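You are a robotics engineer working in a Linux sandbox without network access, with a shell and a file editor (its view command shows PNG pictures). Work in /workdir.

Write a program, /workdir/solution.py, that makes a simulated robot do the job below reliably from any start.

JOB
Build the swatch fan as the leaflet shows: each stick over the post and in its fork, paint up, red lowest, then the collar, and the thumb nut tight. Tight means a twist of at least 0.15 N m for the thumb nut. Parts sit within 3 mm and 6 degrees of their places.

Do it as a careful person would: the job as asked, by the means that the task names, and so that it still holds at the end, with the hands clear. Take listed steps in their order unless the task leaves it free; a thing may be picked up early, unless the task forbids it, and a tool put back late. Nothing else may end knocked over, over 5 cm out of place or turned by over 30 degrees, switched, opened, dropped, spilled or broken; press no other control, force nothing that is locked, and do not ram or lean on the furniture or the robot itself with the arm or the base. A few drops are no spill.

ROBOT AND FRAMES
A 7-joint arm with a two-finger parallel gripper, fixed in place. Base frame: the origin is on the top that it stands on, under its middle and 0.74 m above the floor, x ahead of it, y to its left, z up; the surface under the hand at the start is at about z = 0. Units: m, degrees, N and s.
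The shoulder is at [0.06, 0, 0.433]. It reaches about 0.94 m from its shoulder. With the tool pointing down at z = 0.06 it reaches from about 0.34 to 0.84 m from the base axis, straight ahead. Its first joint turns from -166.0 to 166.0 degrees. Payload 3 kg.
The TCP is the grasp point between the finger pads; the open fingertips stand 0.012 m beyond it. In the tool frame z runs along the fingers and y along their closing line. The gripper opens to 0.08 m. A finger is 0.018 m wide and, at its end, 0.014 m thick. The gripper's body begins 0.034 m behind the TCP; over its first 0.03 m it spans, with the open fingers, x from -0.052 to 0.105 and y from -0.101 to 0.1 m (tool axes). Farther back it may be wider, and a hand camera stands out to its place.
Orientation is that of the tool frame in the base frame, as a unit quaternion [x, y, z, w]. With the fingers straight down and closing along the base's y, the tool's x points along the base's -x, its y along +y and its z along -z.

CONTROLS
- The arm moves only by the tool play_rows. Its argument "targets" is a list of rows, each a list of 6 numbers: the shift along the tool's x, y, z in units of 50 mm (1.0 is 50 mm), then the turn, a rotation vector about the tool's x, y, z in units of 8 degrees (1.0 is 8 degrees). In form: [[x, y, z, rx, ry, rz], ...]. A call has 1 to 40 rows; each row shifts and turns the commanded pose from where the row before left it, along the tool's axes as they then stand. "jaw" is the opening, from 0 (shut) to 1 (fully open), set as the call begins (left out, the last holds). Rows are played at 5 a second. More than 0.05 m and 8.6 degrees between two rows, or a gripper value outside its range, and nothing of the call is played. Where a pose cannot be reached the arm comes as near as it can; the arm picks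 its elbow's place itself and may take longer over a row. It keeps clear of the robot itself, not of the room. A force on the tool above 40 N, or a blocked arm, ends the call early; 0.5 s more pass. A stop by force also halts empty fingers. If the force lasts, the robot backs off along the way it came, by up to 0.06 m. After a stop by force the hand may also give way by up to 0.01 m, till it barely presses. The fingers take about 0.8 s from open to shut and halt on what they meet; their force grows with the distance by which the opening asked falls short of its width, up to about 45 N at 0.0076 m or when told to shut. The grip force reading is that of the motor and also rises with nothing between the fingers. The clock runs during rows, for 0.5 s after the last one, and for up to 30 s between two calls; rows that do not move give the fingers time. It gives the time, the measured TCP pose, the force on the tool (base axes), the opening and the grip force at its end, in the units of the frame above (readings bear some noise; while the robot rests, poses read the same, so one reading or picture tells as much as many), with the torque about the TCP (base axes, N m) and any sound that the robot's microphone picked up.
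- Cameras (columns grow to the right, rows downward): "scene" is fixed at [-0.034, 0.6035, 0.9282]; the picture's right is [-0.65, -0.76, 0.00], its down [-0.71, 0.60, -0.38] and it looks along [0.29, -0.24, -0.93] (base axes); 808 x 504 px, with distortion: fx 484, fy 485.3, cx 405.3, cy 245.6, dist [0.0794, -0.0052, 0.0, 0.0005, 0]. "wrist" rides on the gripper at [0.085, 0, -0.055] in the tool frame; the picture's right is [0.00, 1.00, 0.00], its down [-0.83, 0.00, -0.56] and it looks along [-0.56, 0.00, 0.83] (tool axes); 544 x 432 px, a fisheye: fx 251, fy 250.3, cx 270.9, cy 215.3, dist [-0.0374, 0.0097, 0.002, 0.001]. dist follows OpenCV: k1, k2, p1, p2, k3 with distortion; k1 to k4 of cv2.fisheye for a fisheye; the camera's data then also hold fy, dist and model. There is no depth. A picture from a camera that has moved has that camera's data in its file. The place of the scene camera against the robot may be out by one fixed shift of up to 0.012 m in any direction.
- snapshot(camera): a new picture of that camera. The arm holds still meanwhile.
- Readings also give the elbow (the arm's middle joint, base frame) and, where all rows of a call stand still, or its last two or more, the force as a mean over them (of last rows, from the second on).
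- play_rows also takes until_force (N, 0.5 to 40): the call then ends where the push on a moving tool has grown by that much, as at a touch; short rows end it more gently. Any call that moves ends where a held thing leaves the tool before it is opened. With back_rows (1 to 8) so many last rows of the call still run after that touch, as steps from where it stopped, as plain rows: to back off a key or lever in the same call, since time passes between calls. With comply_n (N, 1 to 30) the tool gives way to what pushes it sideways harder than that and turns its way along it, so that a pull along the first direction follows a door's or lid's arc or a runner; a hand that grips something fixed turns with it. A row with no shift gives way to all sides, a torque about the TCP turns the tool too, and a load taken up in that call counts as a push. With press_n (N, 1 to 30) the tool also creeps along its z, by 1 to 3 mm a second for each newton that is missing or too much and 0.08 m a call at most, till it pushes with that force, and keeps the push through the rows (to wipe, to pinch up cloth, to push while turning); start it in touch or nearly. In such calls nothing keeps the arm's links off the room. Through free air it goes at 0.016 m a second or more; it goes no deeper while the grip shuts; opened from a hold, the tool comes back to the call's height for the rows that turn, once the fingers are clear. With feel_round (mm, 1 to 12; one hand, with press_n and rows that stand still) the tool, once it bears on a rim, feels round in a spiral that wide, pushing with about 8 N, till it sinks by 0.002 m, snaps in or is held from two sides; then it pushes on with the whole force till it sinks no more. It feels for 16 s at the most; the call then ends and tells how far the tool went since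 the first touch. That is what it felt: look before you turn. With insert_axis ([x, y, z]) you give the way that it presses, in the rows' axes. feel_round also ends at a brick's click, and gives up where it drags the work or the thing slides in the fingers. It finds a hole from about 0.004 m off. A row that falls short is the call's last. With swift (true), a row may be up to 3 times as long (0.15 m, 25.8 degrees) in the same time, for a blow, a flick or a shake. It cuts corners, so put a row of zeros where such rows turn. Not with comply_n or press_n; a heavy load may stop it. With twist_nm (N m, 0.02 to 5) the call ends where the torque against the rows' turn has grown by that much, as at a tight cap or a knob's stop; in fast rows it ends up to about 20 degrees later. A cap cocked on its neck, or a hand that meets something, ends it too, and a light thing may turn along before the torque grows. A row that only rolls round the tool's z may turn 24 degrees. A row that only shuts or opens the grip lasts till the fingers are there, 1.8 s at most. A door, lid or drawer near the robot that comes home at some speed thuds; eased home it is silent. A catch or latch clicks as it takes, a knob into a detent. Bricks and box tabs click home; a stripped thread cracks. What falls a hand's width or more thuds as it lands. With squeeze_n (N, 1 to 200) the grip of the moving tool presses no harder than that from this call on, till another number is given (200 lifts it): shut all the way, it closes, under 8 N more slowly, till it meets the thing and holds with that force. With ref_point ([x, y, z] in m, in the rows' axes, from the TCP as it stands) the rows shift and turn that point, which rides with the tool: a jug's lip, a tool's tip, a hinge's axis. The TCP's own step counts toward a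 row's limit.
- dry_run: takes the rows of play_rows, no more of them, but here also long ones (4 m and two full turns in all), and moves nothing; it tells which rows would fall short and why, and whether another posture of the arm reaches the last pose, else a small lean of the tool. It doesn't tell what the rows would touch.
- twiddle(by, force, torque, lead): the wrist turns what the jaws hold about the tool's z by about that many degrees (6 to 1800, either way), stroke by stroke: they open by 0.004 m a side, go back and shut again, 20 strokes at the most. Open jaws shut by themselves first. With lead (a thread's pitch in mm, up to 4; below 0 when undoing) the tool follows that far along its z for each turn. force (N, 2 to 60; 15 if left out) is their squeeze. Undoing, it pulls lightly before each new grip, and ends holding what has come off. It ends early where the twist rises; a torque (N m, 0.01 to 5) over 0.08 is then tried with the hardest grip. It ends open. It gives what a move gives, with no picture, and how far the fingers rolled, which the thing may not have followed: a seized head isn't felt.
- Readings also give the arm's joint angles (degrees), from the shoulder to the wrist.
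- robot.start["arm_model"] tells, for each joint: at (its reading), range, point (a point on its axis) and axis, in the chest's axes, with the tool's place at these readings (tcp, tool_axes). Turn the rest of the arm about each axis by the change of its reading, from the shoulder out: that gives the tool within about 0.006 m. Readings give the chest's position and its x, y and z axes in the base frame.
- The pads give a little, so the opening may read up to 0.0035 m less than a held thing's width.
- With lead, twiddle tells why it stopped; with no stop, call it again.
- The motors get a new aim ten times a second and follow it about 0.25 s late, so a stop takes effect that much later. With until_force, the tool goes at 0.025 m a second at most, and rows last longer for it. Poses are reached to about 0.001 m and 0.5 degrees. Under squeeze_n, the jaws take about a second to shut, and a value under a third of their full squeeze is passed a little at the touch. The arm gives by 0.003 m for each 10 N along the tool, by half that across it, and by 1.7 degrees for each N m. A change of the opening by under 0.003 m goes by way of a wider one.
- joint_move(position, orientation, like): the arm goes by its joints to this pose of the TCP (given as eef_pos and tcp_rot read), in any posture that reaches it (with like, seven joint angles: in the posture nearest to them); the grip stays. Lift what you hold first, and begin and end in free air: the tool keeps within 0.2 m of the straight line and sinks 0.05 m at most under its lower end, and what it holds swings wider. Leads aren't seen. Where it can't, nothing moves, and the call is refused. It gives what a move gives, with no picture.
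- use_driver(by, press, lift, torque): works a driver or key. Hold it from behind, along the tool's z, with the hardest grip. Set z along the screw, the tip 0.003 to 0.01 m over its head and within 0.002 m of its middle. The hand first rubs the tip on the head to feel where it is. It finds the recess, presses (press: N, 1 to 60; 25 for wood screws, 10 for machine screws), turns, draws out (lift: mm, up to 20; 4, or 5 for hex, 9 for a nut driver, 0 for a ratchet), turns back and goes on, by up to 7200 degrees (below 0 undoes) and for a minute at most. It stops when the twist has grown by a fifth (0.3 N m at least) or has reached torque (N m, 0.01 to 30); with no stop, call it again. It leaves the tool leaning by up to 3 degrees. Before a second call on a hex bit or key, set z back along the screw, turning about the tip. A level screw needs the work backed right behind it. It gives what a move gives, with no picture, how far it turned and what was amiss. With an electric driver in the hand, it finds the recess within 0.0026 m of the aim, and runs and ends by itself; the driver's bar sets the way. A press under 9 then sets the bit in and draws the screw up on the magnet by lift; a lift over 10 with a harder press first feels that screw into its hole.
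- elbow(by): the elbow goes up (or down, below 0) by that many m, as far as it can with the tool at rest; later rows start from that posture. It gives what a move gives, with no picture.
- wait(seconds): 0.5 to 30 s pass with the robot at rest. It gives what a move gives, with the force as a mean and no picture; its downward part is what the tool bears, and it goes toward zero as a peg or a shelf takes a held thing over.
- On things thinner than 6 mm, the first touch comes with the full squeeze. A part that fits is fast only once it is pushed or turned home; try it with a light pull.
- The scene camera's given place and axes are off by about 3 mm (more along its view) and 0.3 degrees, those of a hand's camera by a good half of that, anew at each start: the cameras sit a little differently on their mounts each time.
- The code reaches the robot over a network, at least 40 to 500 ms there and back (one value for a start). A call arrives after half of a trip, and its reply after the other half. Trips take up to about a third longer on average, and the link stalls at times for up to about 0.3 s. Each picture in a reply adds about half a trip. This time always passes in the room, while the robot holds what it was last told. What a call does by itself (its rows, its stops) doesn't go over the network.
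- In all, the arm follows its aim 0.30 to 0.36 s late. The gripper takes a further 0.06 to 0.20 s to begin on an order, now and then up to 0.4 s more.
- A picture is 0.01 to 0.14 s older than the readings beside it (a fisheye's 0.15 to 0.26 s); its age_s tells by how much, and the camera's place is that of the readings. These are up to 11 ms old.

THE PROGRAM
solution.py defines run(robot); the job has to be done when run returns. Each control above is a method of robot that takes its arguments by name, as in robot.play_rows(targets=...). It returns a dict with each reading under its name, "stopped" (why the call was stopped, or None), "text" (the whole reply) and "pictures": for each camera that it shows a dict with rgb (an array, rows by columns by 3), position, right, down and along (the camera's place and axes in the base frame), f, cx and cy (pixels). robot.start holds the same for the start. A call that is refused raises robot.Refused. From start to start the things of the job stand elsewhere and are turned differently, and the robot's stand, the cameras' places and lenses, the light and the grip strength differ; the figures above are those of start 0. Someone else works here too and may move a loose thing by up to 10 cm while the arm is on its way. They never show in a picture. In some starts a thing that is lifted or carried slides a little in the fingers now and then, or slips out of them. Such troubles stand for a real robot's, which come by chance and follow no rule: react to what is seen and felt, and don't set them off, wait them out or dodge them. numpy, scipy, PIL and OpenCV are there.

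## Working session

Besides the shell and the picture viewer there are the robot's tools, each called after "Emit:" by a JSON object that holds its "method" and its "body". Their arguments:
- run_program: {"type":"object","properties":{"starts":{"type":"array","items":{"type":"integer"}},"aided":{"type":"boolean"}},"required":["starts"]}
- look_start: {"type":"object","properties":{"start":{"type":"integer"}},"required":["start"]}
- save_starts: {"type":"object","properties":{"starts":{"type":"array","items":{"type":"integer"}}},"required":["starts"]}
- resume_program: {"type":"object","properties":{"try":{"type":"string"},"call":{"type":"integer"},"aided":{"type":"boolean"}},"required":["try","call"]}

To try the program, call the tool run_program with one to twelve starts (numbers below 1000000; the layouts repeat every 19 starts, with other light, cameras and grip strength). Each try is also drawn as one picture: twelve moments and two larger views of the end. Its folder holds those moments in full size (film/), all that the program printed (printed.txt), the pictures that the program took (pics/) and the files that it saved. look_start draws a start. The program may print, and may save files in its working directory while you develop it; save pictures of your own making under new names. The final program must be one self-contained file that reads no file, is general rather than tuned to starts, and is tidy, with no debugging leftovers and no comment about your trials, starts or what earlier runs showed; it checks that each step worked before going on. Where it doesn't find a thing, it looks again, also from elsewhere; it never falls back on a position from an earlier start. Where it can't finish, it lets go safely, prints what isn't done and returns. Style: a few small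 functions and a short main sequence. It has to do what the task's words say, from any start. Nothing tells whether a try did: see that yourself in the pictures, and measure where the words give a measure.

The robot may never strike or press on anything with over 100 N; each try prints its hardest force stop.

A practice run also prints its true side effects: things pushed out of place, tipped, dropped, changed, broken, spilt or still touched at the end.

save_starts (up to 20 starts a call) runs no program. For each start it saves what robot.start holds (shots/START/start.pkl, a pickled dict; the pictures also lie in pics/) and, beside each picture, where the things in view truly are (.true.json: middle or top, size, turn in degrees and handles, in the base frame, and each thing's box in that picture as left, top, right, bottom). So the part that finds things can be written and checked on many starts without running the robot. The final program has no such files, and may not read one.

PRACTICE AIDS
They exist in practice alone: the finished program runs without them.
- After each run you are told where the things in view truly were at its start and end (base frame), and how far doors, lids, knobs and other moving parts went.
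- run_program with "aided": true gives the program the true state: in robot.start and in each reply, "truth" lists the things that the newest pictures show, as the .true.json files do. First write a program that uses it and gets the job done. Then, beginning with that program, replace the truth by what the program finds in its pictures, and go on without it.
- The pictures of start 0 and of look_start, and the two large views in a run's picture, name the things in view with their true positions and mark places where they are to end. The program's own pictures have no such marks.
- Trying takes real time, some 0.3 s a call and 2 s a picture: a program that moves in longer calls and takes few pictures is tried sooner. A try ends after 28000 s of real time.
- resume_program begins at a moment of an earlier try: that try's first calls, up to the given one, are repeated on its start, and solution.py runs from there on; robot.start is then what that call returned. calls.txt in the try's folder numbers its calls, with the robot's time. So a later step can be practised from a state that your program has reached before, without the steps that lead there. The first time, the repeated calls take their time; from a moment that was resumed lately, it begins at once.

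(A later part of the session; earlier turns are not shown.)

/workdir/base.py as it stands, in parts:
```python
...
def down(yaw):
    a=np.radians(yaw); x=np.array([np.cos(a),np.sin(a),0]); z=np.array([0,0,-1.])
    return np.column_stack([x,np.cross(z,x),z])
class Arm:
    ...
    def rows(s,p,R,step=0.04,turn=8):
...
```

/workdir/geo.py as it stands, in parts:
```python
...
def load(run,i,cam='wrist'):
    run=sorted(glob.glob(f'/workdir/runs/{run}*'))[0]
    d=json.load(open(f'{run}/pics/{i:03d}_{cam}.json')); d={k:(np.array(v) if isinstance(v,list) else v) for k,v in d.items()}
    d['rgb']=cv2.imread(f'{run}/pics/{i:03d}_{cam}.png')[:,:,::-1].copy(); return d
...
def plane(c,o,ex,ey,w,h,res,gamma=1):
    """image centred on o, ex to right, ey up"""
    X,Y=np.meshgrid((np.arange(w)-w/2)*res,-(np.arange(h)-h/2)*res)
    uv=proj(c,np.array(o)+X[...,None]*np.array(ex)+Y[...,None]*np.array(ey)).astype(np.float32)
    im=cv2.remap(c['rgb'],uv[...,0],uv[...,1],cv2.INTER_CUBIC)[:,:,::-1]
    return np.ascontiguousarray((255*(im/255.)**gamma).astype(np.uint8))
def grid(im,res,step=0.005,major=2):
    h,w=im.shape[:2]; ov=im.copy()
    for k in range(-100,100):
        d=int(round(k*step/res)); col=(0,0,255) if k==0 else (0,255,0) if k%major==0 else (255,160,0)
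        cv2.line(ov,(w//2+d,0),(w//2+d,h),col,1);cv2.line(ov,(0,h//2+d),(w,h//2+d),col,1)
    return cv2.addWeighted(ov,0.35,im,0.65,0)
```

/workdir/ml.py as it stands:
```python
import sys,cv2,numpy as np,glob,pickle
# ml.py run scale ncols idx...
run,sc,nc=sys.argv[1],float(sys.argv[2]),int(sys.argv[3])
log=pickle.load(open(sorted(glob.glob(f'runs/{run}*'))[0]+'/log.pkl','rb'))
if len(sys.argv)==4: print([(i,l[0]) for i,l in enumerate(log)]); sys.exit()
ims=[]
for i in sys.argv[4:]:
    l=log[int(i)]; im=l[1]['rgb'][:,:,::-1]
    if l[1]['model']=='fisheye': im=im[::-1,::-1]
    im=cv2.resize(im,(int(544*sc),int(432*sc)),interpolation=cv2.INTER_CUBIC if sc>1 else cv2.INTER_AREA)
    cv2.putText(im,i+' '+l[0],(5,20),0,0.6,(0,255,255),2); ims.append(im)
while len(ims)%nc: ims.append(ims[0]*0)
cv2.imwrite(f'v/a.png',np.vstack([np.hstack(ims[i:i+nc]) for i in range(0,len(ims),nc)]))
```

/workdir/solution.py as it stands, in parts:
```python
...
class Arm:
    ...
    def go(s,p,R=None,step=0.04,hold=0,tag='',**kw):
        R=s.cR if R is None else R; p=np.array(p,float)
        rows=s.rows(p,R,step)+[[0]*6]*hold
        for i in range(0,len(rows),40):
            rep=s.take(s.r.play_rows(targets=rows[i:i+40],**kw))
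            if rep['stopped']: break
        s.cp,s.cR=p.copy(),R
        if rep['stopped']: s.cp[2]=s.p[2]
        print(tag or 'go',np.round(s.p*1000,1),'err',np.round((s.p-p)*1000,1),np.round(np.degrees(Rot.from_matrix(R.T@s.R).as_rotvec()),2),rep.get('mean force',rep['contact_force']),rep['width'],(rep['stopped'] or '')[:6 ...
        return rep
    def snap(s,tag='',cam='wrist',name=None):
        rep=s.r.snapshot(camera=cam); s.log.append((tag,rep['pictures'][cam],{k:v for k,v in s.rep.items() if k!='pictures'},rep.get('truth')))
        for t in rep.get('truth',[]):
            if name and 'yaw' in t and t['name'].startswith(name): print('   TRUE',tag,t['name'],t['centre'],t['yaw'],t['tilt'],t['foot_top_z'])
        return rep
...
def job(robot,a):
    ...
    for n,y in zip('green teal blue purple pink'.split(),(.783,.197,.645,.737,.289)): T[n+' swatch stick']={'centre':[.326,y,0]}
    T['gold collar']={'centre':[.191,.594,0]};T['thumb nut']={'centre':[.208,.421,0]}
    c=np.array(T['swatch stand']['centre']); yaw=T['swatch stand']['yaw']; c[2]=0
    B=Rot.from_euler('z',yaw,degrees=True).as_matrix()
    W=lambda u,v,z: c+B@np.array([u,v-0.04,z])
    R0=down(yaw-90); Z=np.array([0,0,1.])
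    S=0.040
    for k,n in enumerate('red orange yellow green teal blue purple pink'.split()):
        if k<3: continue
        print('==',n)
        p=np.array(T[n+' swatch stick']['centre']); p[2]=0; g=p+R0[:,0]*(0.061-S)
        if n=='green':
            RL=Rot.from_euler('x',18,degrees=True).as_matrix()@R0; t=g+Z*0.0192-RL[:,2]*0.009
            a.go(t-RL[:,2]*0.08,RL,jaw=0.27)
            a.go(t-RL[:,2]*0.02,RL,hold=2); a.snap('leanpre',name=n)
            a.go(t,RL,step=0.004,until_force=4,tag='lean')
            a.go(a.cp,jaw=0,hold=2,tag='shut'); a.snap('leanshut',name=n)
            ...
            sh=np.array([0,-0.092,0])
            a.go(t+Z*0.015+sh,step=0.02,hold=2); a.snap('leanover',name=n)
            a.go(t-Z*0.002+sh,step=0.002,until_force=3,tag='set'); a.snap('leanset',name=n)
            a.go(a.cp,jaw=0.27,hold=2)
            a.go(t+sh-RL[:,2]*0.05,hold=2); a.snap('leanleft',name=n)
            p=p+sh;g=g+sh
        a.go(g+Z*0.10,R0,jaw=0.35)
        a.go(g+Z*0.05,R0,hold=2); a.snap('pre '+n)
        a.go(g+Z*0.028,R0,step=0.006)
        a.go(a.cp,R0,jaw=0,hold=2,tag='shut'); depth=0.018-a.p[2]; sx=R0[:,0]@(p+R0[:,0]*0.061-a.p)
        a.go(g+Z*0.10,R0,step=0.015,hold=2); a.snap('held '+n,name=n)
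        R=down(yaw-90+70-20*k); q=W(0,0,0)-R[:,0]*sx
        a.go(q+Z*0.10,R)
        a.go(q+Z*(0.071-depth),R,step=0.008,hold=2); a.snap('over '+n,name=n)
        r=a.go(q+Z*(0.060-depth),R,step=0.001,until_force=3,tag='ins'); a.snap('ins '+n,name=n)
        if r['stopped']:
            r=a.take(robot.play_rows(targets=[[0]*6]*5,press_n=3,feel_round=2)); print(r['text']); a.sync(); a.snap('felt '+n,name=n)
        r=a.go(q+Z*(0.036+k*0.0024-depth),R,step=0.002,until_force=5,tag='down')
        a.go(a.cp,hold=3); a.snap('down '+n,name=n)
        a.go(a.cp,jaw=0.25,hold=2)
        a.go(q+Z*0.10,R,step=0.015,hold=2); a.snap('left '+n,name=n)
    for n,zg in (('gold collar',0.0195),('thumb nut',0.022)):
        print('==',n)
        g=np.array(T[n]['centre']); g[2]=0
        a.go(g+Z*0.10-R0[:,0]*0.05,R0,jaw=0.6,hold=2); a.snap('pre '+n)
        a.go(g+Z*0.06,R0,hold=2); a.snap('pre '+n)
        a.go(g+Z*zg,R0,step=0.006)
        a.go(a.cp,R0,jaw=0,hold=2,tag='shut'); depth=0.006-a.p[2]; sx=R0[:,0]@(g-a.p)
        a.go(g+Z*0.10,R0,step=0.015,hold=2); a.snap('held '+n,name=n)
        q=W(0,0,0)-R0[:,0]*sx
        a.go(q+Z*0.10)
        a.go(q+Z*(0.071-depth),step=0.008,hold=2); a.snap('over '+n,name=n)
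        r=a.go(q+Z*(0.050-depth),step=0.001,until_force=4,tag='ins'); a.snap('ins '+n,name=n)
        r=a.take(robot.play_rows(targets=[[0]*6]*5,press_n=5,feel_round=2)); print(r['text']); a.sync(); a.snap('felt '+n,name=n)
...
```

Emit:
{"method": "resume_program", "body": {"try": "004_start8", "call": 65, "aided": true}}

```text
start 8: the program ran to its end; ended at 310 s after 146 calls; force stops 2, the hardest at 40 N; side effects: none; picture: runs/005_start8/film.png
truly, at the start (base frame, m): red swatch stick middle [0.326, 0.243, 0.021], turned -90.0 degrees; orange swatch stick middle [0.326, 0.691, 0.021], turned -90.0 degrees; yellow swatch stick middle [0.326, 0.335, 0.021], turned -90.0 degrees; green swatch stick middle [0.326, 0.783, 0.021], turned -90.0 degrees; teal swatch stick middle [0.326, 0.197, 0.021], turned -90.0 degrees; blue swatch stick middle [0.326, 0.645, 0.021], turned -90.0 degrees; purple swatch stick middle [0.326, 0.737, 0.021], turned -90.0 degrees; pink swatch stick middle [0.326, 0.289, 0.021], turned -90.0 degrees; gold collar middle [0.191, 0.594, 0.01], turned -175.0 degrees; thumb nut middle [0.208, 0.421, 0.015], turned -153.0 degrees; black work board middle [0.315, 0.49, 0.009], turned -90.0 degrees; swatch stand middle [0.36, 0.49, 0.037], turned -90.0 degrees
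truly, at the end (base frame, m): red swatch stick middle [0.34, 0.547, 0.038], turned -20.0 degrees; orange swatch stick middle [0.359, 0.538, 0.041], turned -40.0 degrees; yellow swatch stick middle [0.373, 0.521, 0.043], turned -60.0 degrees; green swatch stick middle [0.38, 0.501, 0.046], turned -80.0 degrees; teal swatch stick middle [0.38, 0.48, 0.048], turned -100.0 degrees; blue swatch stick middle [0.372, 0.46, 0.051], turned -120.0 degrees; purple swatch stick middle [0.359, 0.444, 0.053], turned -140.0 degrees; pink swatch stick middle [0.325, 0.3, 0.021], turned -97.0 degrees; gold collar middle [0.191, 0.594, 0.01], turned -175.0 degrees; thumb nut middle [0.216, 0.352, 0.015], turned -138.0 degrees; swatch stand middle [0.36, 0.49, 0.037], turned -90.0 degrees; black work board middle [0.315, 0.49, 0.009], turned -90.0 degrees; leaflet middle [0.595, 0.467, 0.133], turned -91.0 degrees
0.45, -0.26] 0.048  282.5
go [207.5 422.   22.9] err [-0.5  1.   0.9] [-0.    0.11  0.  ] [0.4, 0.1, -0.1] 0.048  284.9
shut [207.4 421.9  22.8] err [-0.6  0.9  0.8] [-0.    0.11  0.  ] [-0.05, 0.05, -0.08] 0.0  287.0
go [208.3 422.  100.5] err [0.3 1.  0.5] [-0.    0.11  0.  ] [0.12, -0.38, 0.23] 0.0  289.4
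   TRUE held thumb nut thumb nut [0.216, 0.352, 0.015] -138.0 0 [0.006, 0.023]
go [319.2 491.7 100.4] err [-0.2  1.7  0.4] [0.11 0.23 0.  ] [0.8, -0.2, -0.1] 0.0  291.2
go [318.8 490.7  88.5] err [-0.6  0.7  0.7] [-0.    0.11  0.  ] [-0.2, 0.22, -0.07] 0.0  292.8
   TRUE over thumb nut thumb nut [0.216, 0.352, 0.015] -138.0 0 [0.006, 0.023]
ins [319.3 490.1  80.3] err [-0.1  0.1 13.5] [-0.    0.11  0.  ] [-0.3, -0.2, 1.2] 0.0 stopped in row 11: the force on the tool changed by as much  295.9
   TRUE ins thumb nut thumb nut [0.216, 0.352, 0.015] -138.0 0 [0.006, 0.023]
time: 303.8
eef_pos: [0.3168, 0.4924, 0.08]
tcp_rot: [0.0, 1.0, -0.001, -0.001]
contact_force: [-0.5, 0.2, -1.0]
mean force: [-0.31, -0.81, 5.11]
ft_torque: [0.05, -0.02, 0.02]
width: 0.0114
finger_force: 0.0
joint angles: [66.9, 39.7, -3.7, 121.3, 7.3, 19.2, 57.3]
elbow: [0.1707, 0.2431, 0.6218]
joints allow a turn about the tool's z of: [100.0, -310.0]
the tool went since the first touch: [-0.0025, 0.0023, -0.0002]
chest position: [-0.0, 0.0, 0.433]
chest axes: [[1.0, 0.0, 0.0], [0.0, 1.0, 0.0], [0.0, 0.0, 1.0]]
stops so far: 2, the hardest at 40 N
stopped in row 5: the force on the tool passed its limit at 40 N (the readings are from after the stop); the commanded pose is now the measured one
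   TRUE felt thumb nut thumb nut [0.216, 0.352, 0.015] -138.0 0 [0.006, 0.023]
time: 306.4
eef_pos: [0.317, 0.4923, 0.0801]
tcp_rot: [0.0, 1.0, -0.001, -0.001]
contact_force: [-0.4, -0.1, -1.0]
mean force: [-0.04, 0.09, 0.22]
ft_torque: [-0.04, -0.01, 0.03]
width: 0.0
finger_force: 0.2
joint angles: [66.9, 39.7, -3.7, 121.3, 7.2, 19.3, 57.3]
elbow: [0.1707, 0.2431, 0.6218]
chest position: [-0.0, 0.0, 0.433]
chest axes: [[1.0, 0.0, 0.0], [0.0, 1.0, 0.0], [0.0, 0.0, 1.0]]
stops so far: 2, the hardest at 40 N
fingers rolled: 0.0
strokes: 0
stopped: the jaws are shut, and hold nothing
   TRUE tw thumb nut [0.216, 0.352, 0.015] -138.0 0 [0.006, 0.023]
go [317.  492.4  80.1] err [0.  0.1 0. ] [0. 0. 0.] [0.27, -0.03, 0.05] 0.0401  308.4
go [319.1 490.  122.1] err [-0.3  0.   2.1] [0. 0. 0.] [-0.13, -0.04, 0.31] 0.0401  310.2
   TRUE left thumb nut thumb nut [0.216, 0.352, 0.015] -138.0 0 [0.006, 0.023]
```

```bash
cd /workdir; grep -v -E '^(go|chest|elbow|joint|tcp_rot|time|ft_|finger_|contact_)' runs/005*/printed.txt | grep -v -E 'TRUE (over|ins)' | cut -c1-260
```

```text
== green
   TRUE leanpre green swatch stick [0.326, 0.783, 0.021] -90.0 0 [0.018, 0.023]
lean [304.2 779.7  27.5] err [-0.8 -0.5 -0.3] [ 0.17  0.04 -0.23] [-1.0, 0.5, -0.3] 0.0219  104.8
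shut [304.2 779.8  27.4] err [-0.8 -0.4 -0.4] [ 0.17  0.04 -0.23] [0.0, 0.0, 0.48] 0.011  106.6
   TRUE leanshut green swatch stick [0.326, 0.782, 0.021] -90.0 2 [0.018, 0.024]
up [304.8 780.4  42.8] err [-0.2  0.2  0. ] [ 0.17  0.04 -0.23] [-0.17, 0.04, -0.04] 0.011  108.8
   TRUE leanup green swatch stick [0.326, 0.783, 0.036] -90.0 2 [0.033, 0.039]
   TRUE leanover green swatch stick [0.326, 0.691, 0.036] -90.0 2 [0.033, 0.04]
set [304.7 688.   27.6] err [-0.3 -0.2  1.8] [ 0.17  0.05 -0.34] [-0.5, 0.5, 1.1] 0.0109 stopped in row 9: the force on the tool changed by as much a 114.5
   TRUE leanset green swatch stick [0.326, 0.691, 0.021] -90.0 2 [0.018, 0.024]
   TRUE leanleft green swatch stick [0.326, 0.691, 0.021] -90.0 0 [0.018, 0.023]
shut [305.4 690.7  28. ] err [ 0.4 -0.3  0. ] [ 0.11  0.11 -0.23] [0.06, -0.13, 0.13] 0.0105  124.7
   TRUE held green green swatch stick [0.325, 0.691, 0.093] -90.0 1 [0.09, 0.096]
ins [360.3 497.   76.2] err [ 0.5 -0.   6.2] [ 0.09  0.24 -0.1 ] [-1.8, -0.1, -0.8] 0.0105 stopped in row 7: the force on the tool changed by as much a 133.3
eef_pos: [0.3599, 0.4974, 0.0555]
mean force: [-1.35, 0.07, 0.94]
width: 0.0105
the tool went since the first touch: [-0.0005, 0.0003, -0.0171]
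stopped in row 5: it sank and bears again, or is held from two sides; the commanded pose is now the measured one
   TRUE felt green green swatch stick [0.38, 0.501, 0.048] -80.0 1 [0.045, 0.052]
down [360.1 497.5  55.5] err [0.3 0.5 2.3] [-0.02  0.23 -0.1 ] [0.5, 0.9, 0.7] 0.0105 stopped in row 2: the force on the tool changed by as much a 141.5
   TRUE down green green swatch stick [0.38, 0.501, 0.048] -80.0 1 [0.045, 0.051]
   TRUE left green green swatch stick [0.38, 0.501, 0.046] -80.0 0 [0.043, 0.049]
== teal
shut [305.7 198.5  27.6] err [ 0.7  1.5 -0.4] [-0.    0.46 -0.11] [0.19, 0.17, -0.11] 0.0107  154.4
   TRUE held teal teal swatch stick [0.327, 0.197, 0.092] -90.0 1 [0.088, 0.096]
ins [360.4 482.9  69.3] err [ 0.3 -0.  -0.3] [ 0.01  0.11 -0.02] [-0.7, 1.1, 0.1] 0.0109  164.4
down [360.3 483.5  57.9] err [0.2 0.6 2.7] [ 0.    0.   -0.02] [-0.7, -0.7, 0.7] 0.0109 stopped in row 8: the force on the tool changed by as much a 167.2
   TRUE down teal teal swatch stick [0.38, 0.48, 0.052] -100.0 1 [0.048, 0.055]
   TRUE left teal teal swatch stick [0.38, 0.48, 0.048] -100.0 0 [0.045, 0.051]
== blue
shut [304.8 645.8  27.4] err [-0.2  0.8 -0.6] [-0.23  0.23  0.  ] [0.06, -0.18, 0.38] 0.0107  179.5
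   TRUE held blue blue swatch stick [0.325, 0.645, 0.094] -90.0 1 [0.091, 0.097]
ins [354.4 470.1  69.4] err [-0.1  0.   0. ] [ 0.14  0.08 -0.09] [0.7, 0.2, 0.6] 0.0108  188.8
down [354.9 470.5  60.4] err [0.4 0.4 3. ] [ 0.14  0.08 -0.09] [-0.6, -0.3, 1.6] 0.0108 stopped in row 7: the force on the tool changed by as much a 191.3
   TRUE down blue blue swatch stick [0.373, 0.46, 0.052] -120.0 3 [0.047, 0.058]
   TRUE left blue blue swatch stick [0.373, 0.46, 0.051] -120.0 0 [0.048, 0.054]
== purple
shut [305.3 737.6  28.9] err [0.3 0.6 0.9] [0.23 0.34 0.11] [-0.07, -0.09, 0.1] 0.0109  204.1
   TRUE held purple purple swatch stick [0.326, 0.738, 0.093] -90.0 0 [0.09, 0.095]
ins [346.5 459.4  71.2] err [0.6 0.3 0.3] [-0.01  0.26 -0.2 ] [0.8, -0.1, -0.6] 0.0109  214.2
down [345.8 460.   62.6] err [-0.1  0.9  1.3] [-0.06  0.15 -0.1 ] [-1.3, -0.7, 3.7] 0.0109  216.2
   TRUE down purple purple swatch stick [0.359, 0.444, 0.055] -140.0 0 [0.052, 0.058]
   TRUE left purple purple swatch stick [0.359, 0.444, 0.053] -140.0 0 [0.05, 0.056]
== pink
shut [304.3 289.8  29.3] err [-0.7  0.8  1.3] [-0.23  0.34  0.11] [0.06, -0.07, 0.04] 0.0107  229.1
   TRUE held pink pink swatch stick [0.326, 0.288, 0.094] -90.0 1 [0.09, 0.097]
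ins [322.1 382.1  71.6] err [-11.3 -71.    0.3] [  0.48   0.09 -30.23] [0.5, -0.4, 0.6] 0.0003  238.6
down [321.7 381.7  64. ] err [-11.7 -71.4  -0.1] [  0.48   0.09 -30.23] [1.3, 0.1, -0.2] 0.0003  240.4
   TRUE down pink pink swatch stick [0.325, 0.3, 0.021] -97.0 0 [0.018, 0.023]
   TRUE left pink pink swatch stick [0.325, 0.3, 0.021] -97.0 0 [0.018, 0.023]
== gold collar
shut [127.6 430.3  19.9] err [ -63.4 -163.7    0.4] [  0.12   0.46 -30.13] [0.05, 0.13, 0.04] 0.0002  255.2
   TRUE held gold collar gold collar [0.191, 0.594, 0.01] -175.0 0 [0.006, 0.014]
ins [236.7 374.2  64.7] err [ -19.9 -115.8    0.8] [  0.12   0.46 -30.13] [0.4, 0.1, 0.0] 0.0002  266.3
eef_pos: [0.2363, 0.3744, 0.0185]
mean force: [-0.04, 0.04, 0.16]
width: 0.0066
stops so far: 1, the hardest at 40 N
stopped in row 5: the force on the tool passed its limit at 40 N (the readings are from after the stop); the commanded pose is now the measured one
   TRUE felt gold collar gold collar [0.191, 0.594, 0.01] -175.0 0 [0.006, 0.014]
   TRUE left gold collar gold collar [0.191, 0.594, 0.01] -175.0 0 [0.006, 0.014]
== thumb nut
shut [207.4 421.9  22.8] err [-0.6  0.9  0.8] [-0.    0.11  0.  ] [-0.05, 0.05, -0.08] 0.0  287.0
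   TRUE held thumb nut thumb nut [0.216, 0.352, 0.015] -138.0 0 [0.006, 0.023]
ins [319.3 490.1  80.3] err [-0.1  0.1 13.5] [-0.    0.11  0.  ] [-0.3, -0.2, 1.2] 0.0 stopped in row 11: the force on the tool changed by as much  295.9
eef_pos: [0.3168, 0.4924, 0.08]
mean force: [-0.31, -0.81, 5.11]
width: 0.0114
the tool went since the first touch: [-0.0025, 0.0023, -0.0002]
stops so far: 2, the hardest at 40 N
stopped in row 5: the force on the tool passed its limit at 40 N (the readings are from after the stop); the commanded pose is now the measured one
   TRUE felt thumb nut thumb nut [0.216, 0.352, 0.015] -138.0 0 [0.006, 0.023]
eef_pos: [0.317, 0.4923, 0.0801]
mean force: [-0.04, 0.09, 0.22]
width: 0.0
stops so far: 2, the hardest at 40 N
fingers rolled: 0.0
strokes: 0
stopped: the jaws are shut, and hold nothing
   TRUE tw thumb nut [0.216, 0.352, 0.015] -138.0 0 [0.006, 0.023]
   TRUE left thumb nut thumb nut [0.216, 0.352, 0.015] -138.0 0 [0.006, 0.023]
```

```bash
cd /workdir; grep -A10 '== pink' runs/005*/printed.txt | cut -c1-220;  grep -A3 '== thumb' runs/005*/printed.txt | cut -c1-220; python3 -c "
import pickle
log=pickle.load(open('runs/005_start8/log.pkl','rb'))
for i,l in enumerate(log):
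    print(i,l[0],[t['centre'] for t in l[3] if t['name']=='thumb nut'],end='; ')
"; python3 ml.py 005 1 3 0 2 36 37 38 46
```

```text
== pink
go [303.6 289.9 101. ] err [-1.4  0.9  1. ] [-0.34  0.23  0.  ] [0.8, -0.2, -0.1] 0.0278  223.9
go [303.8 289.5  51.4] err [-1.2  0.5  1.4] [-0.23  0.34  0.11] [0.05, 0.36, -0.01] 0.0278  225.5
go [304.3 289.8  29.3] err [-0.7  0.8  1.3] [-0.23  0.34  0.11] [-0.6, 0.0, -0.2] 0.0278  227.3
shut [304.3 289.8  29.3] err [-0.7  0.8  1.3] [-0.23  0.34  0.11] [0.06, -0.07, 0.04] 0.0107  229.1
go [304.4 288.4 101.6] err [-0.6 -0.6  1.6] [-0.23  0.34  0.11] [-0.15, -0.32, -0.03] 0.0107  231.3
   TRUE held pink pink swatch stick [0.326, 0.288, 0.094] -90.0 1 [0.09, 0.097]
go [321.2 382.8 102.2] err [-12.2 -70.3   2.2] [  0.48   0.09 -29.87] [-0.6, -0.1, 0.4] 0.0003 stopped in row 7: the held thing left the tool; the commande 233.6
go [321.3 381.1  81.5] err [-12.1 -72.   -0.8] [  0.48   0.09 -30.23] [0.3, 0.14, -0.36] 0.0003  235.4
   TRUE over pink pink swatch stick [0.325, 0.3, 0.021] -97.0 0 [0.018, 0.023]
ins [322.1 382.1  71.6] err [-11.3 -71.    0.3] [  0.48   0.09 -30.23] [0.5, -0.4, 0.6] 0.0003  238.6
== thumb nut
go [258.5 422.4  99.2] err [ 0.5  1.4 -0.8] [-0.    0.11  0.11] [-0.06, -0.46, 0.01] 0.048  280.7
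go [208.5 421.8  58.8] err [ 0.5  0.8 -1.2] [-0.    0.11  0.  ] [-0.29, 0.45, -0.26] 0.048  282.5
go [207.5 422.   22.9] err [-0.5  1.   0.9] [-0.    0.11  0.  ] [0.4, 0.1, -0.1] 0.048  284.9
0 leanpre [[0.208, 0.421, 0.015]]; 1 leanshut [[0.208, 0.421, 0.015]]; 2 leanup [[0.208, 0.421, 0.015]]; 3 leanover [[0.208, 0.421, 0.015]]; 4 leanset [[0.208, 0.421, 0.015]]; 5 leanleft [[0.208, 0.421, 0.015]]; 6 pre green [[0.208, 0.421, 0.015]]; 7 held green [[0.208, 0.421, 0.015]]; 8 over green [[0.208, 0.421, 0.015]]; 9 ins green [[0.208, 0.421, 0.015]]; 10 felt green [[0.208, 0.421, 0.015]]; 11 down green [[0.208, 0.421, 0.015]]; 12 left green [[0.208, 0.421, 0.015]]; 13 pre teal [[0.208, 0.421, 0.015]]; 14 held teal [[0.208, 0.421, 0.015]]; 15 over teal [[0.208, 0.421, 0.015]]; 16 ins teal [[0.208, 0.421, 0.015]]; 17 down teal [[0.208, 0.421, 0.015]]; 18 left teal [[0.208, 0.421, 0.015]]; 19 pre blue [[0.208, 0.421, 0.015]]; 20 held blue [[0.208, 0.421, 0.015]]; 21 over blue [[0.208, 0.421, 0.015]]; 22 ins blue [[0.208, 0.421, 0.015]]; 23 down blue [[0.208, 0.421, 0.015]]; 24 left blue [[0.208, 0.421, 0.015]]; 25 pre purple [[0.208, 0.421, 0.015]]; 26 held purple [[0.208, 0.421, 0.015]]; 27 over purple [[0.208, 0.421, 0.015]]; 28 ins purple [[0.208, 0.421, 0.015]]; 29 down purple [[0.208, 0.421, 0.015]]; 30 left purple [[0.208, 0.421, 0.015]]; 31 pre pink [[0.208, 0.421, 0.015]]; 32 held pink [[0.208, 0.421, 0.015]]; 33 over pink [[0.208, 0.421, 0.015]]; 34 ins pink [[0.208, 0.421, 0.015]]; 35 down pink [[0.208, 0.421, 0.015]]; 36 left pink [[0.208, 0.421, 0.015]]; 37 pre gold collar [[0.208, 0.421, 0.015]]; 38 pre gold collar [[0.208, 0.421, 0.015]]; 39 held gold collar [[0.208, 0.421, 0.015]]; 40 over gold collar [[0.216, 0.352, 0.015]]; 41 ins gold collar [[0.216, 0.352, 0.015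]]; 42 felt gold collar [[0.216, 0.352, 0.015]]; 43 left gold collar [[0.216, 0.352, 0.015]]; 44 pre thumb nut [[0.216, 0.352, 0.015]]; 45 pre thumb nut [[0.216, 0.352, 0.015]]; 46 held thumb nut [[0.216, 0.352, 0.015]]; 47 over thumb nut [[0.216, 0.352, 0.015]]; 48 ins thumb nut [[0.216, 0.352, 0.015]]; 49 felt thumb nut [[0.216, 0.352, 0.015]]; 50 tw [[0.216, 0.352, 0.015]]; 51 left thumb nut [[0.216, 0.352, 0.015]]; 
```

View /workdir/v/a.png

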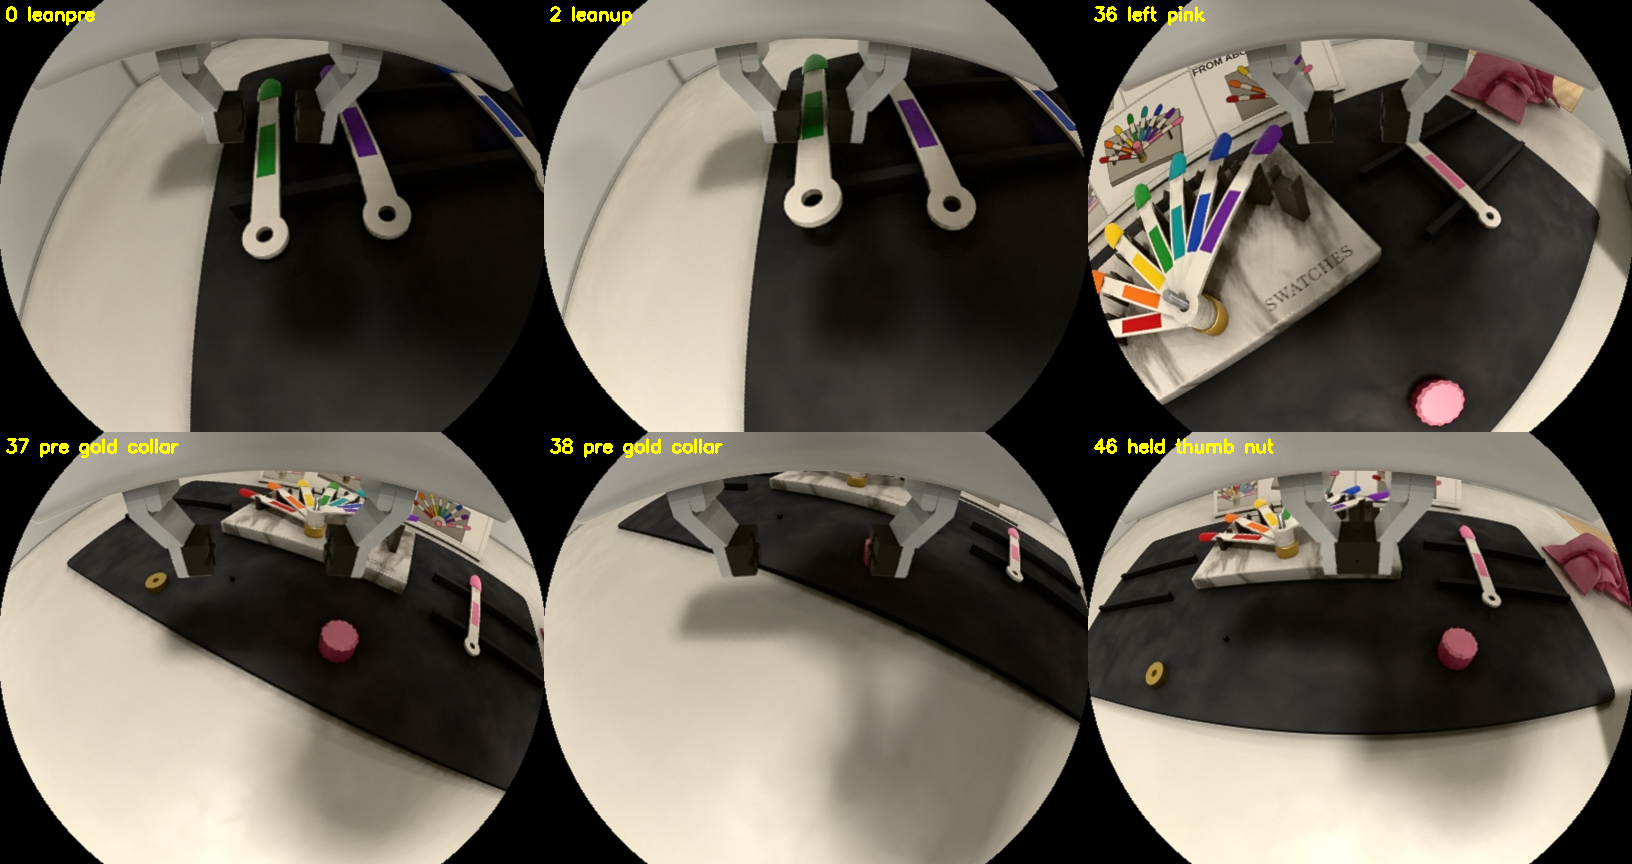

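```bash
cd /workdir; awk '$2>219 && $2<226' runs/005*/calls.txt; python3 - <<'E'
s=open('solution.py').read()
s=s.replace("if k<3: continue","if k<7: continue").replace("g+Z*0.028,","g+Z*0.026,")
s=s.replace("        if rep['stopped']: s.cp[2]=s.p[2]\n","        if rep['stopped']: s.cp[2]=s.p[2]\n        if np.linalg.norm(s.cp-s.p)>0.005: raise RuntimeError(rep['text'])\n")
s=s.replace("""        a.go(g+Z*0.10-R0[:,0]*0.05,R0,jaw=0.6,hold=2); a.snap('pre '+n)
""","""        for i in range(2):
            a.go(g+Z*0.10-R0[:,0]*0.05*(1-i),R0,jaw=0.6,hold=2); g=np.array([t for t in a.snap('pre '+n,name=n)['truth'] if t['name']==n][0]['centre']); g[2]=0
""")
open('solution.py','w').write(s)
E
```

```text
153 219.6 s play_rows
154 221.4 s play_rows
155 221.6 s snapshot
156 223.9 s play_rows
157 225.5 s play_rows
158 225.6 s snapshot
```

Emit:
{"method": "resume_program", "body": {"try": "005_start8", "call": 154, "aided": true}}

```text
start 8: the program ran to its end; ended at 422 s after 63 calls; force stops 0; side effects: none; picture: runs/006_start8/film.png
truly, at the start (base frame, m): red swatch stick middle [0.326, 0.243, 0.021], turned -90.0 degrees; orange swatch stick middle [0.326, 0.691, 0.021], turned -90.0 degrees; yellow swatch stick middle [0.326, 0.335, 0.021], turned -90.0 degrees; green swatch stick middle [0.326, 0.783, 0.021], turned -90.0 degrees; teal swatch stick middle [0.326, 0.197, 0.021], turned -90.0 degrees; blue swatch stick middle [0.326, 0.645, 0.021], turned -90.0 degrees; purple swatch stick middle [0.326, 0.737, 0.021], turned -90.0 degrees; pink swatch stick middle [0.326, 0.289, 0.021], turned -90.0 degrees; gold collar middle [0.191, 0.594, 0.01], turned -175.0 degrees; thumb nut middle [0.208, 0.421, 0.015], turned -153.0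 degrees; black work board middle [0.315, 0.49, 0.009], turned -90.0 degrees; swatch stand middle [0.36, 0.49, 0.037], turned -90.0 degrees
truly, at the end (base frame, m): red swatch stick middle [0.338, 0.546, 0.039], turned -19.0 degrees; orange swatch stick middle [0.357, 0.536, 0.041], turned -39.0 degrees; yellow swatch stick middle [0.371, 0.52, 0.044], turned -59.0 degrees; green swatch stick middle [0.379, 0.5, 0.046], turned -79.0 degrees; teal swatch stick middle [0.379, 0.479, 0.048], turned -99.0 degrees; blue swatch stick middle [0.372, 0.459, 0.051], turned -119.0 degrees; purple swatch stick middle [0.358, 0.443, 0.053], turned -140.0 degrees; pink swatch stick middle [0.34, 0.432, 0.056], turned -159.0 degrees; gold collar middle [0.319, 0.489, 0.06], turned -174.0 degrees; thumb nut middle [0.319, 0.489, 0.072], turned 33.0 degrees; swatch stand middle [0.359, 0.489, 0.037], turned -89.0 degrees; black work board middle [0.315, 0.49, 0.009], turned -90.0 degrees; leaflet middle [0.595, 0.467, 0.133], turned -91.0 degrees
17.3 488.3 101.3] err [-3.  -1.7  1.3] [ 0.11 -0.11  0.  ] [-0.3, 0.0, -0.6] 0.0245  289.7
go [317.9 489.4  87.9] err [-2.4 -0.6  0.8] [ 0.11 -0.11  0.  ] [-0.27, 0.18, -0.42] 0.0245  291.3
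   TRUE over thumb nut thumb nut [0.318, 0.489, 0.08] -153.0 0 [0.072, 0.089]
ins [318.7 489.4  83.1] err [-1.6 -0.6 17. ] [0.11 0.   0.  ] [-0.9, -0.2, 0.2] 0.0247 stopped in row 6: the force on the tool changed by as much a 293.4
   TRUE ins thumb nut thumb nut [0.319, 0.489, 0.076] -153.0 0 [0.067, 0.084]
time: 298.9
eef_pos: [0.3188, 0.4894, 0.0831]
tcp_rot: [0.004, 1.0, -0.001, 0.0]
contact_force: [-0.4, -1.0, 1.2]
mean force: [-0.65, -0.65, 4.93]
ft_torque: [0.01, 0.0, 0.04]
width: 0.0247
finger_force: 41.4
joint angles: [69.5, 39.3, -6.1, 121.8, 11.5, 19.5, 54.5]
elbow: [0.1608, 0.2457, 0.6255]
joints allow a turn about the tool's z of: [100.0, -310.0]
the tool went since the first touch: [0.0, 0.0, 0.0]
chest position: [-0.0, 0.0, 0.433]
chest axes: [[1.0, 0.0, 0.0], [0.0, 1.0, 0.0], [0.0, 0.0, 1.0]]
stopped in row 5: it sank and bears again, or is held from two sides; the commanded pose is now the measured one
   TRUE felt thumb nut thumb nut [0.319, 0.489, 0.076] -153.0 0 [0.067, 0.084]
time: 366.8
eef_pos: [0.319, 0.4883, 0.0813]
tcp_rot: [0.651, 0.759, 0.0, -0.004]
contact_force: [0.3, 0.8, 0.1]
mean force: [0.13, 0.01, 0.02]
ft_torque: [0.02, 0.0, 0.03]
width: 0.0391
finger_force: 0.2
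joint angles: [84.5, 42.0, -18.9, 120.3, 35.3, 23.0, 118.5]
elbow: [0.11, 0.2664, 0.617]
chest position: [-0.0, 0.0, 0.433]
chest axes: [[1.0, 0.0, 0.0], [0.0, 1.0, 0.0], [0.0, 0.0, 1.0]]
fingers rolled: 980.0
strokes: 6
   TRUE tw thumb nut [0.319, 0.489, 0.073] -52.0 0 [0.064, 0.081]
time: 418.1
eef_pos: [0.3184, 0.4887, 0.0802]
tcp_rot: [-0.123, 0.992, 0.001, -0.004]
contact_force: [-0.3, -0.8, -0.6]
mean force: [-0.05, 0.05, -0.01]
ft_torque: [0.01, -0.03, 0.06]
width: 0.0398
finger_force: 0.1
joint angles: [62.9, 39.4, -0.6, 121.9, 2.5, 18.9, 45.9]
elbow: [0.1827, 0.2344, 0.6279]
chest position: [-0.0, 0.0, 0.433]
chest axes: [[1.0, 0.0, 0.0], [0.0, 1.0, 0.0], [0.0, 0.0, 1.0]]
fingers rolled: 322.0
strokes: 5
stopped: the twist at the wrist rose to the torque asked for
   TRUE tw thumb nut [0.319, 0.489, 0.072] 33.0 0 [0.064, 0.081]
go [318.4 488.7  80.2] err [0. 0. 0.] [0. 0. 0.] [-0.2, 0.08, 0.11] 0.0398  419.7
go [320.8 491.  120.8] err [0.5 1.  0.8] [0. 0. 0.] [0.0, 0.12, 0.01] 0.0398  421.5
   TRUE left thumb nut thumb nut [0.319, 0.489, 0.072] 33.0 0 [0.064, 0.081]
```

```bash
cd /workdir; grep -v -E '^(go|chest|elbow|joint|tcp_rot|time|finger_|contact_)' runs/006*/printed.txt | grep -v -E 'TRUE (over)' | cut -c1-260
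```

```text
== pink
shut [306.2 289.7  26.7] err [1.2 0.7 0.7] [ 0.11  0.   -0.11] [-0.1, -0.09, 0.06] 0.0109  229.8
   TRUE held pink pink swatch stick [0.325, 0.289, 0.097] -90.0 3 [0.093, 0.101]
ins [334.8 451.8  68.9] err [0.7 0.5 0.2] [ 0.07  0.09 -0.27] [-1.1, -0.2, -0.1] 0.0109  239.9
   TRUE ins pink pink swatch stick [0.342, 0.433, 0.063] -160.0 2 [0.059, 0.068]
down [334.8 451.4  64.9] err [0.7 0.1 3.4] [ 0.    0.   -0.11] [-1.2, 0.0, 0.0] 0.0109 stopped in row 4: the force on the tool changed by as much a 241.8
   TRUE down pink pink swatch stick [0.342, 0.433, 0.059] -160.0 2 [0.055, 0.064]
   TRUE left pink pink swatch stick [0.341, 0.433, 0.055] -160.0 0 [0.052, 0.058]
== gold collar
   TRUE pre gold collar gold collar [0.191, 0.594, 0.01] -175.0 0 [0.006, 0.014]
   TRUE pre gold collar gold collar [0.191, 0.594, 0.01] -175.0 0 [0.006, 0.014]
shut [191.4 593.6  19.9] err [ 0.4 -0.4  0.4] [ 0.46  0.   -0.11] [0.03, -0.06, -0.06] 0.0208  258.4
   TRUE held gold collar gold collar [0.19, 0.594, 0.091] -175.0 0 [0.087, 0.095]
ins [321.5 490.7  80.7] err [ 1.1  0.7 16.8] [ 0.34  0.   -0.11] [-1.3, -0.8, 0.0] 0.0208 stopped in row 8: the force on the tool changed by as much a 266.8
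   TRUE ins gold collar gold collar [0.321, 0.491, 0.071] -175.0 0 [0.067, 0.075]
eef_pos: [0.3204, 0.4899, 0.0685]
mean force: [-0.48, -0.67, 2.79]
ft_torque: [0.01, -0.01, 0.0]
width: 0.0208
the tool went since the first touch: [-0.0009, -0.0009, -0.0122]
stopped in row 5: it sank and bears again, or is held from two sides; the commanded pose is now the measured one
   TRUE felt gold collar gold collar [0.32, 0.49, 0.059] -175.0 0 [0.055, 0.063]
   TRUE left gold collar gold collar [0.32, 0.49, 0.059] -174.0 0 [0.055, 0.063]
== thumb nut
   TRUE pre thumb nut thumb nut [0.208, 0.421, 0.015] -153.0 0 [0.006, 0.023]
   TRUE pre thumb nut thumb nut [0.208, 0.421, 0.015] -153.0 0 [0.006, 0.023]
shut [208.3 422.4  22.1] err [0.3 1.4 0.1] [ 0.11 -0.11  0.  ] [0.04, 0.18, -0.02] 0.0245  284.5
   TRUE held thumb nut thumb nut [0.208, 0.422, 0.092] -153.0 1 [0.084, 0.101]
ins [318.7 489.4  83.1] err [-1.6 -0.6 17. ] [0.11 0.   0.  ] [-0.9, -0.2, 0.2] 0.0247 stopped in row 6: the force on the tool changed by as much a 293.4
   TRUE ins thumb nut thumb nut [0.319, 0.489, 0.076] -153.0 0 [0.067, 0.084]
eef_pos: [0.3188, 0.4894, 0.0831]
mean force: [-0.65, -0.65, 4.93]
ft_torque: [0.01, 0.0, 0.04]
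width: 0.0247
the tool went since the first touch: [0.0, 0.0, 0.0]
stopped in row 5: it sank and bears again, or is held from two sides; the commanded pose is now the measured one
   TRUE felt thumb nut thumb nut [0.319, 0.489, 0.076] -153.0 0 [0.067, 0.084]
eef_pos: [0.319, 0.4883, 0.0813]
mean force: [0.13, 0.01, 0.02]
ft_torque: [0.02, 0.0, 0.03]
width: 0.0391
fingers rolled: 980.0
strokes: 6
   TRUE tw thumb nut [0.319, 0.489, 0.073] -52.0 0 [0.064, 0.081]
eef_pos: [0.3184, 0.4887, 0.0802]
mean force: [-0.05, 0.05, -0.01]
ft_torque: [0.01, -0.03, 0.06]
width: 0.0398
fingers rolled: 322.0
strokes: 5
stopped: the twist at the wrist rose to the torque asked for
   TRUE tw thumb nut [0.319, 0.489, 0.072] 33.0 0 [0.064, 0.081]
   TRUE left thumb nut thumb nut [0.319, 0.489, 0.072] 33.0 0 [0.064, 0.081]
```

```bash
cd /workdir; cat > /tmp/a.py <<'E'
import sys,pickle; sys.path.insert(0,'/workdir')
from geo import *
ims=[]
for s in (0,3,4,5,9,14):
    c=pickle.load(open(f'shots/{s}/start.pkl','rb'))['pictures']['scene']
    ims.append(grid(plane(c,[0,0,0.1],[1,0,0],[0,1,0],500,450,0.0016,0.6),0.0016,0.05))
cv2.imwrite('v/a.png',np.vstack([np.hstack(ims[:3]),np.hstack(ims[3:])]))
for s in range(19):
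    T={t['name']:t for t in json.load(open(f'shots/{s}/pics/000_scene.true.json'))['things']}
    y=T['red swatch stick']['yaw'];B=Rot.from_euler('z',y,degrees=True).as_matrix();o=np.array(T['red swatch stick']['centre'])-B@[.247,0.006,0.021]
    print(s,o.round(3),y,*[(n[:4],(B.T@(np.array(T[n]['centre'])-o)*1000).round().astype(int).tolist(),T[n]['tilt']) for n in('gold collar','thumb nut','leaflet') if n in T])
E
python3 /tmp/a.py
```

```text
0 [0.27 0.44 0.  ] -90.0 ('gold', [-197, -128, 10], 0) ('thum', [71, -166, 13], 22) ('leaf', [35, 269, 133], 0)
1 [0.32 0.49 0.  ] -90.0 ('gold', [218, -2, 10], 0) ('thum', [-42, -114, 15], 0) ('leaf', [15, 275, 133], 0)
2 [ 0.49 -0.27  0.  ] 180.0 ('gold', [240, -79, 10], 0) ('thum', [118, -164, 14], 27)
3 [ 0.39 -0.27  0.  ] 180.0 ('gold', [-366, -43, 4], 0) ('thum', [-86, -102, 15], 0) ('leaf', [47, 272, 133], 0)
4 [0.32 0.49 0.  ] -90.0 ('gold', [174, -141, 10], 0) ('thum', [103, -107, 15], 0) ('leaf', [0, 270, 133], 0)
5 [0.572 0.12  0.   ] -135.0 ('gold', [166, -81, 10], 0) ('thum', [282, -101, 15], 0) ('leaf', [16, 270, 133], 0)
6 [0.572 0.12  0.   ] -135.0 ('gold', [-300, -77, 10], 0) ('thum', [283, -98, 15], 0) ('leaf', [22, 269, 133], 0)
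7 [0.572 0.12  0.   ] -135.0 ('gold', [145, -93, 10], 0) ('thum', [-34, -171, 12], 16) ('leaf', [-22, 269, 133], 0)
8 [0.32 0.49 0.  ] -90.0 ('gold', [-104, -129, 10], 0) ('thum', [69, -112, 15], 0)
9 [0.32 0.49 0.  ] -90.0 ('gold', [60, -186, 4], 0) ('thum', [229, -101, 15], 0)
10 [0.572 0.12  0.   ] -135.0 ('gold', [-119, -53, 10], 0) ('thum', [89, -106, 15], 0) ('leaf', [84, 266, 133], 0)
11 [0.572 0.12  0.   ] -135.0 ('gold', [246, -52, 10], 0) ('thum', [69, -137, 15], 0)
12 [0.572 0.12  0.   ] -135.0 ('gold', [-123, -57, 10], 0) ('thum', [-102, -130, 15], 0) ('leaf', [7, 265, 133], 0)
13 [0.572 0.12  0.   ] -135.0 ('gold', [248, -55, 10], 0) ('thum', [77, -132, 15], 0)
14 [0.32 0.39 0.  ] -90.0 ('gold', [-238, 104, 10], 0) ('thum', [-60, -134, 15], 0) ('leaf', [-34, 272, 133], 0)
15 [0.572 0.12  0.   ] -135.0 ('gold', [12, -120, 10], 0) ('thum', [-68, -150, 15], 0) ('leaf', [0, 270, 133], 0)
16 [0.572 0.12  0.   ] -135.0 ('gold', [188, -79, 10], 0) ('thum', [86, -155, 15], 0) ('leaf', [-7, 273, 133], 0)
17 [0.537 0.156 0.   ] -135.0 ('gold', [190, 109, 10], 0) ('thum', [-104, -114, 15], 0)
18 [0.32 0.44 0.  ] -90.0 ('gold', [145, -85, 10], 0) ('thum', [103, -153, 15], 0)
```

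View /workdir/v/a.png

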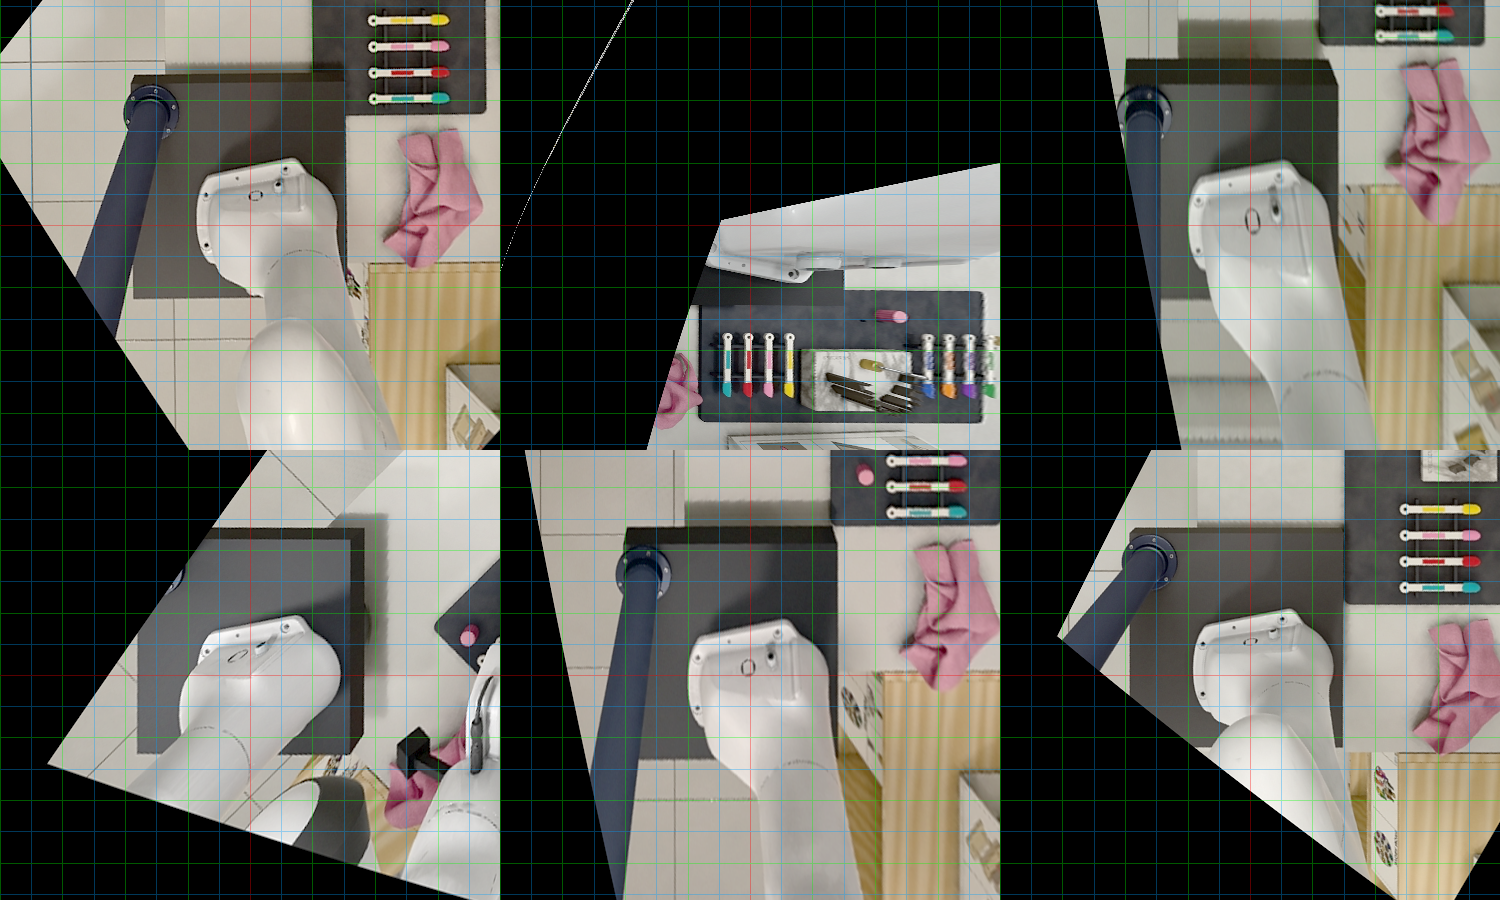

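```bash
cd /workdir; cp solution.py aided1.py; cat base.py > solution.py; cat >> solution.py <<'E'
def run(robot):
    a=Arm(robot)
    def test(tag,p,R,via):
        p0,R0=a.cp,a.cR
        r1=a.rows(via,R,step=9,turn=400); a.cp,a.cR=np.array(via),R
        r2=a.rows(p,R,step=9,turn=400); a.cp,a.cR=p0,R0
        r=robot.dry_run(targets=r1+r2); print(tag,p,r['text'].replace('\n',' | ')[:330]); return r
    a.go([0.36,0.2,0.25],down(180))
    r=test('t',[0.4,0.147,0.027],down(180),[0.4,0.147,0.2]); print(r)
    r=test('t',[0.22,0.147,0.027],down(180),[0.22,0.147,0.2]); print(r)
    for y in (0.147,0.193):
      for x in (0.245,0.255,0.265,0.275,0.285,0.3):
        test('f',[x,y,0.027],down(180),[x,y,0.2])
    for x in (0.285,0.295,0.305): test('f',[x,.097,0.027],down(180),[x,.097,0.2])
    for ph in (-10,10):
        R=Rot.from_euler('y',ph,degrees=True).as_matrix()@down(180)
        test(f'p{ph}',[0.255,0.147,0.027],R,[0.255,0.147,0.2])
    for x,y in((.104,.369),(.104,.35),(.104,.33),(.167,.337),(.219,.261),(.179,.316)):
        test('n',[x,y,0.02],down(180),[x,y,0.2])
    a.go([0.36,0,0.3],down(160)); a.go([0.25,-0.25,0.35],down(120))
    for x in (0.097,0.143):
      for y in (-0.245,-0.255,-0.265,-0.275,-0.285):
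        test('s3',[x,y,0.027],down(90),[x,y,0.2])
    for ph in (-5,-10,-15):
        R=Rot.from_euler('x',ph,degrees=True).as_matrix()@down(90)
        test(f'p{ph}',[0.097,-.255,0.027],R,[0.097,-.255,0.2])
E
```

```text
(no output)
```

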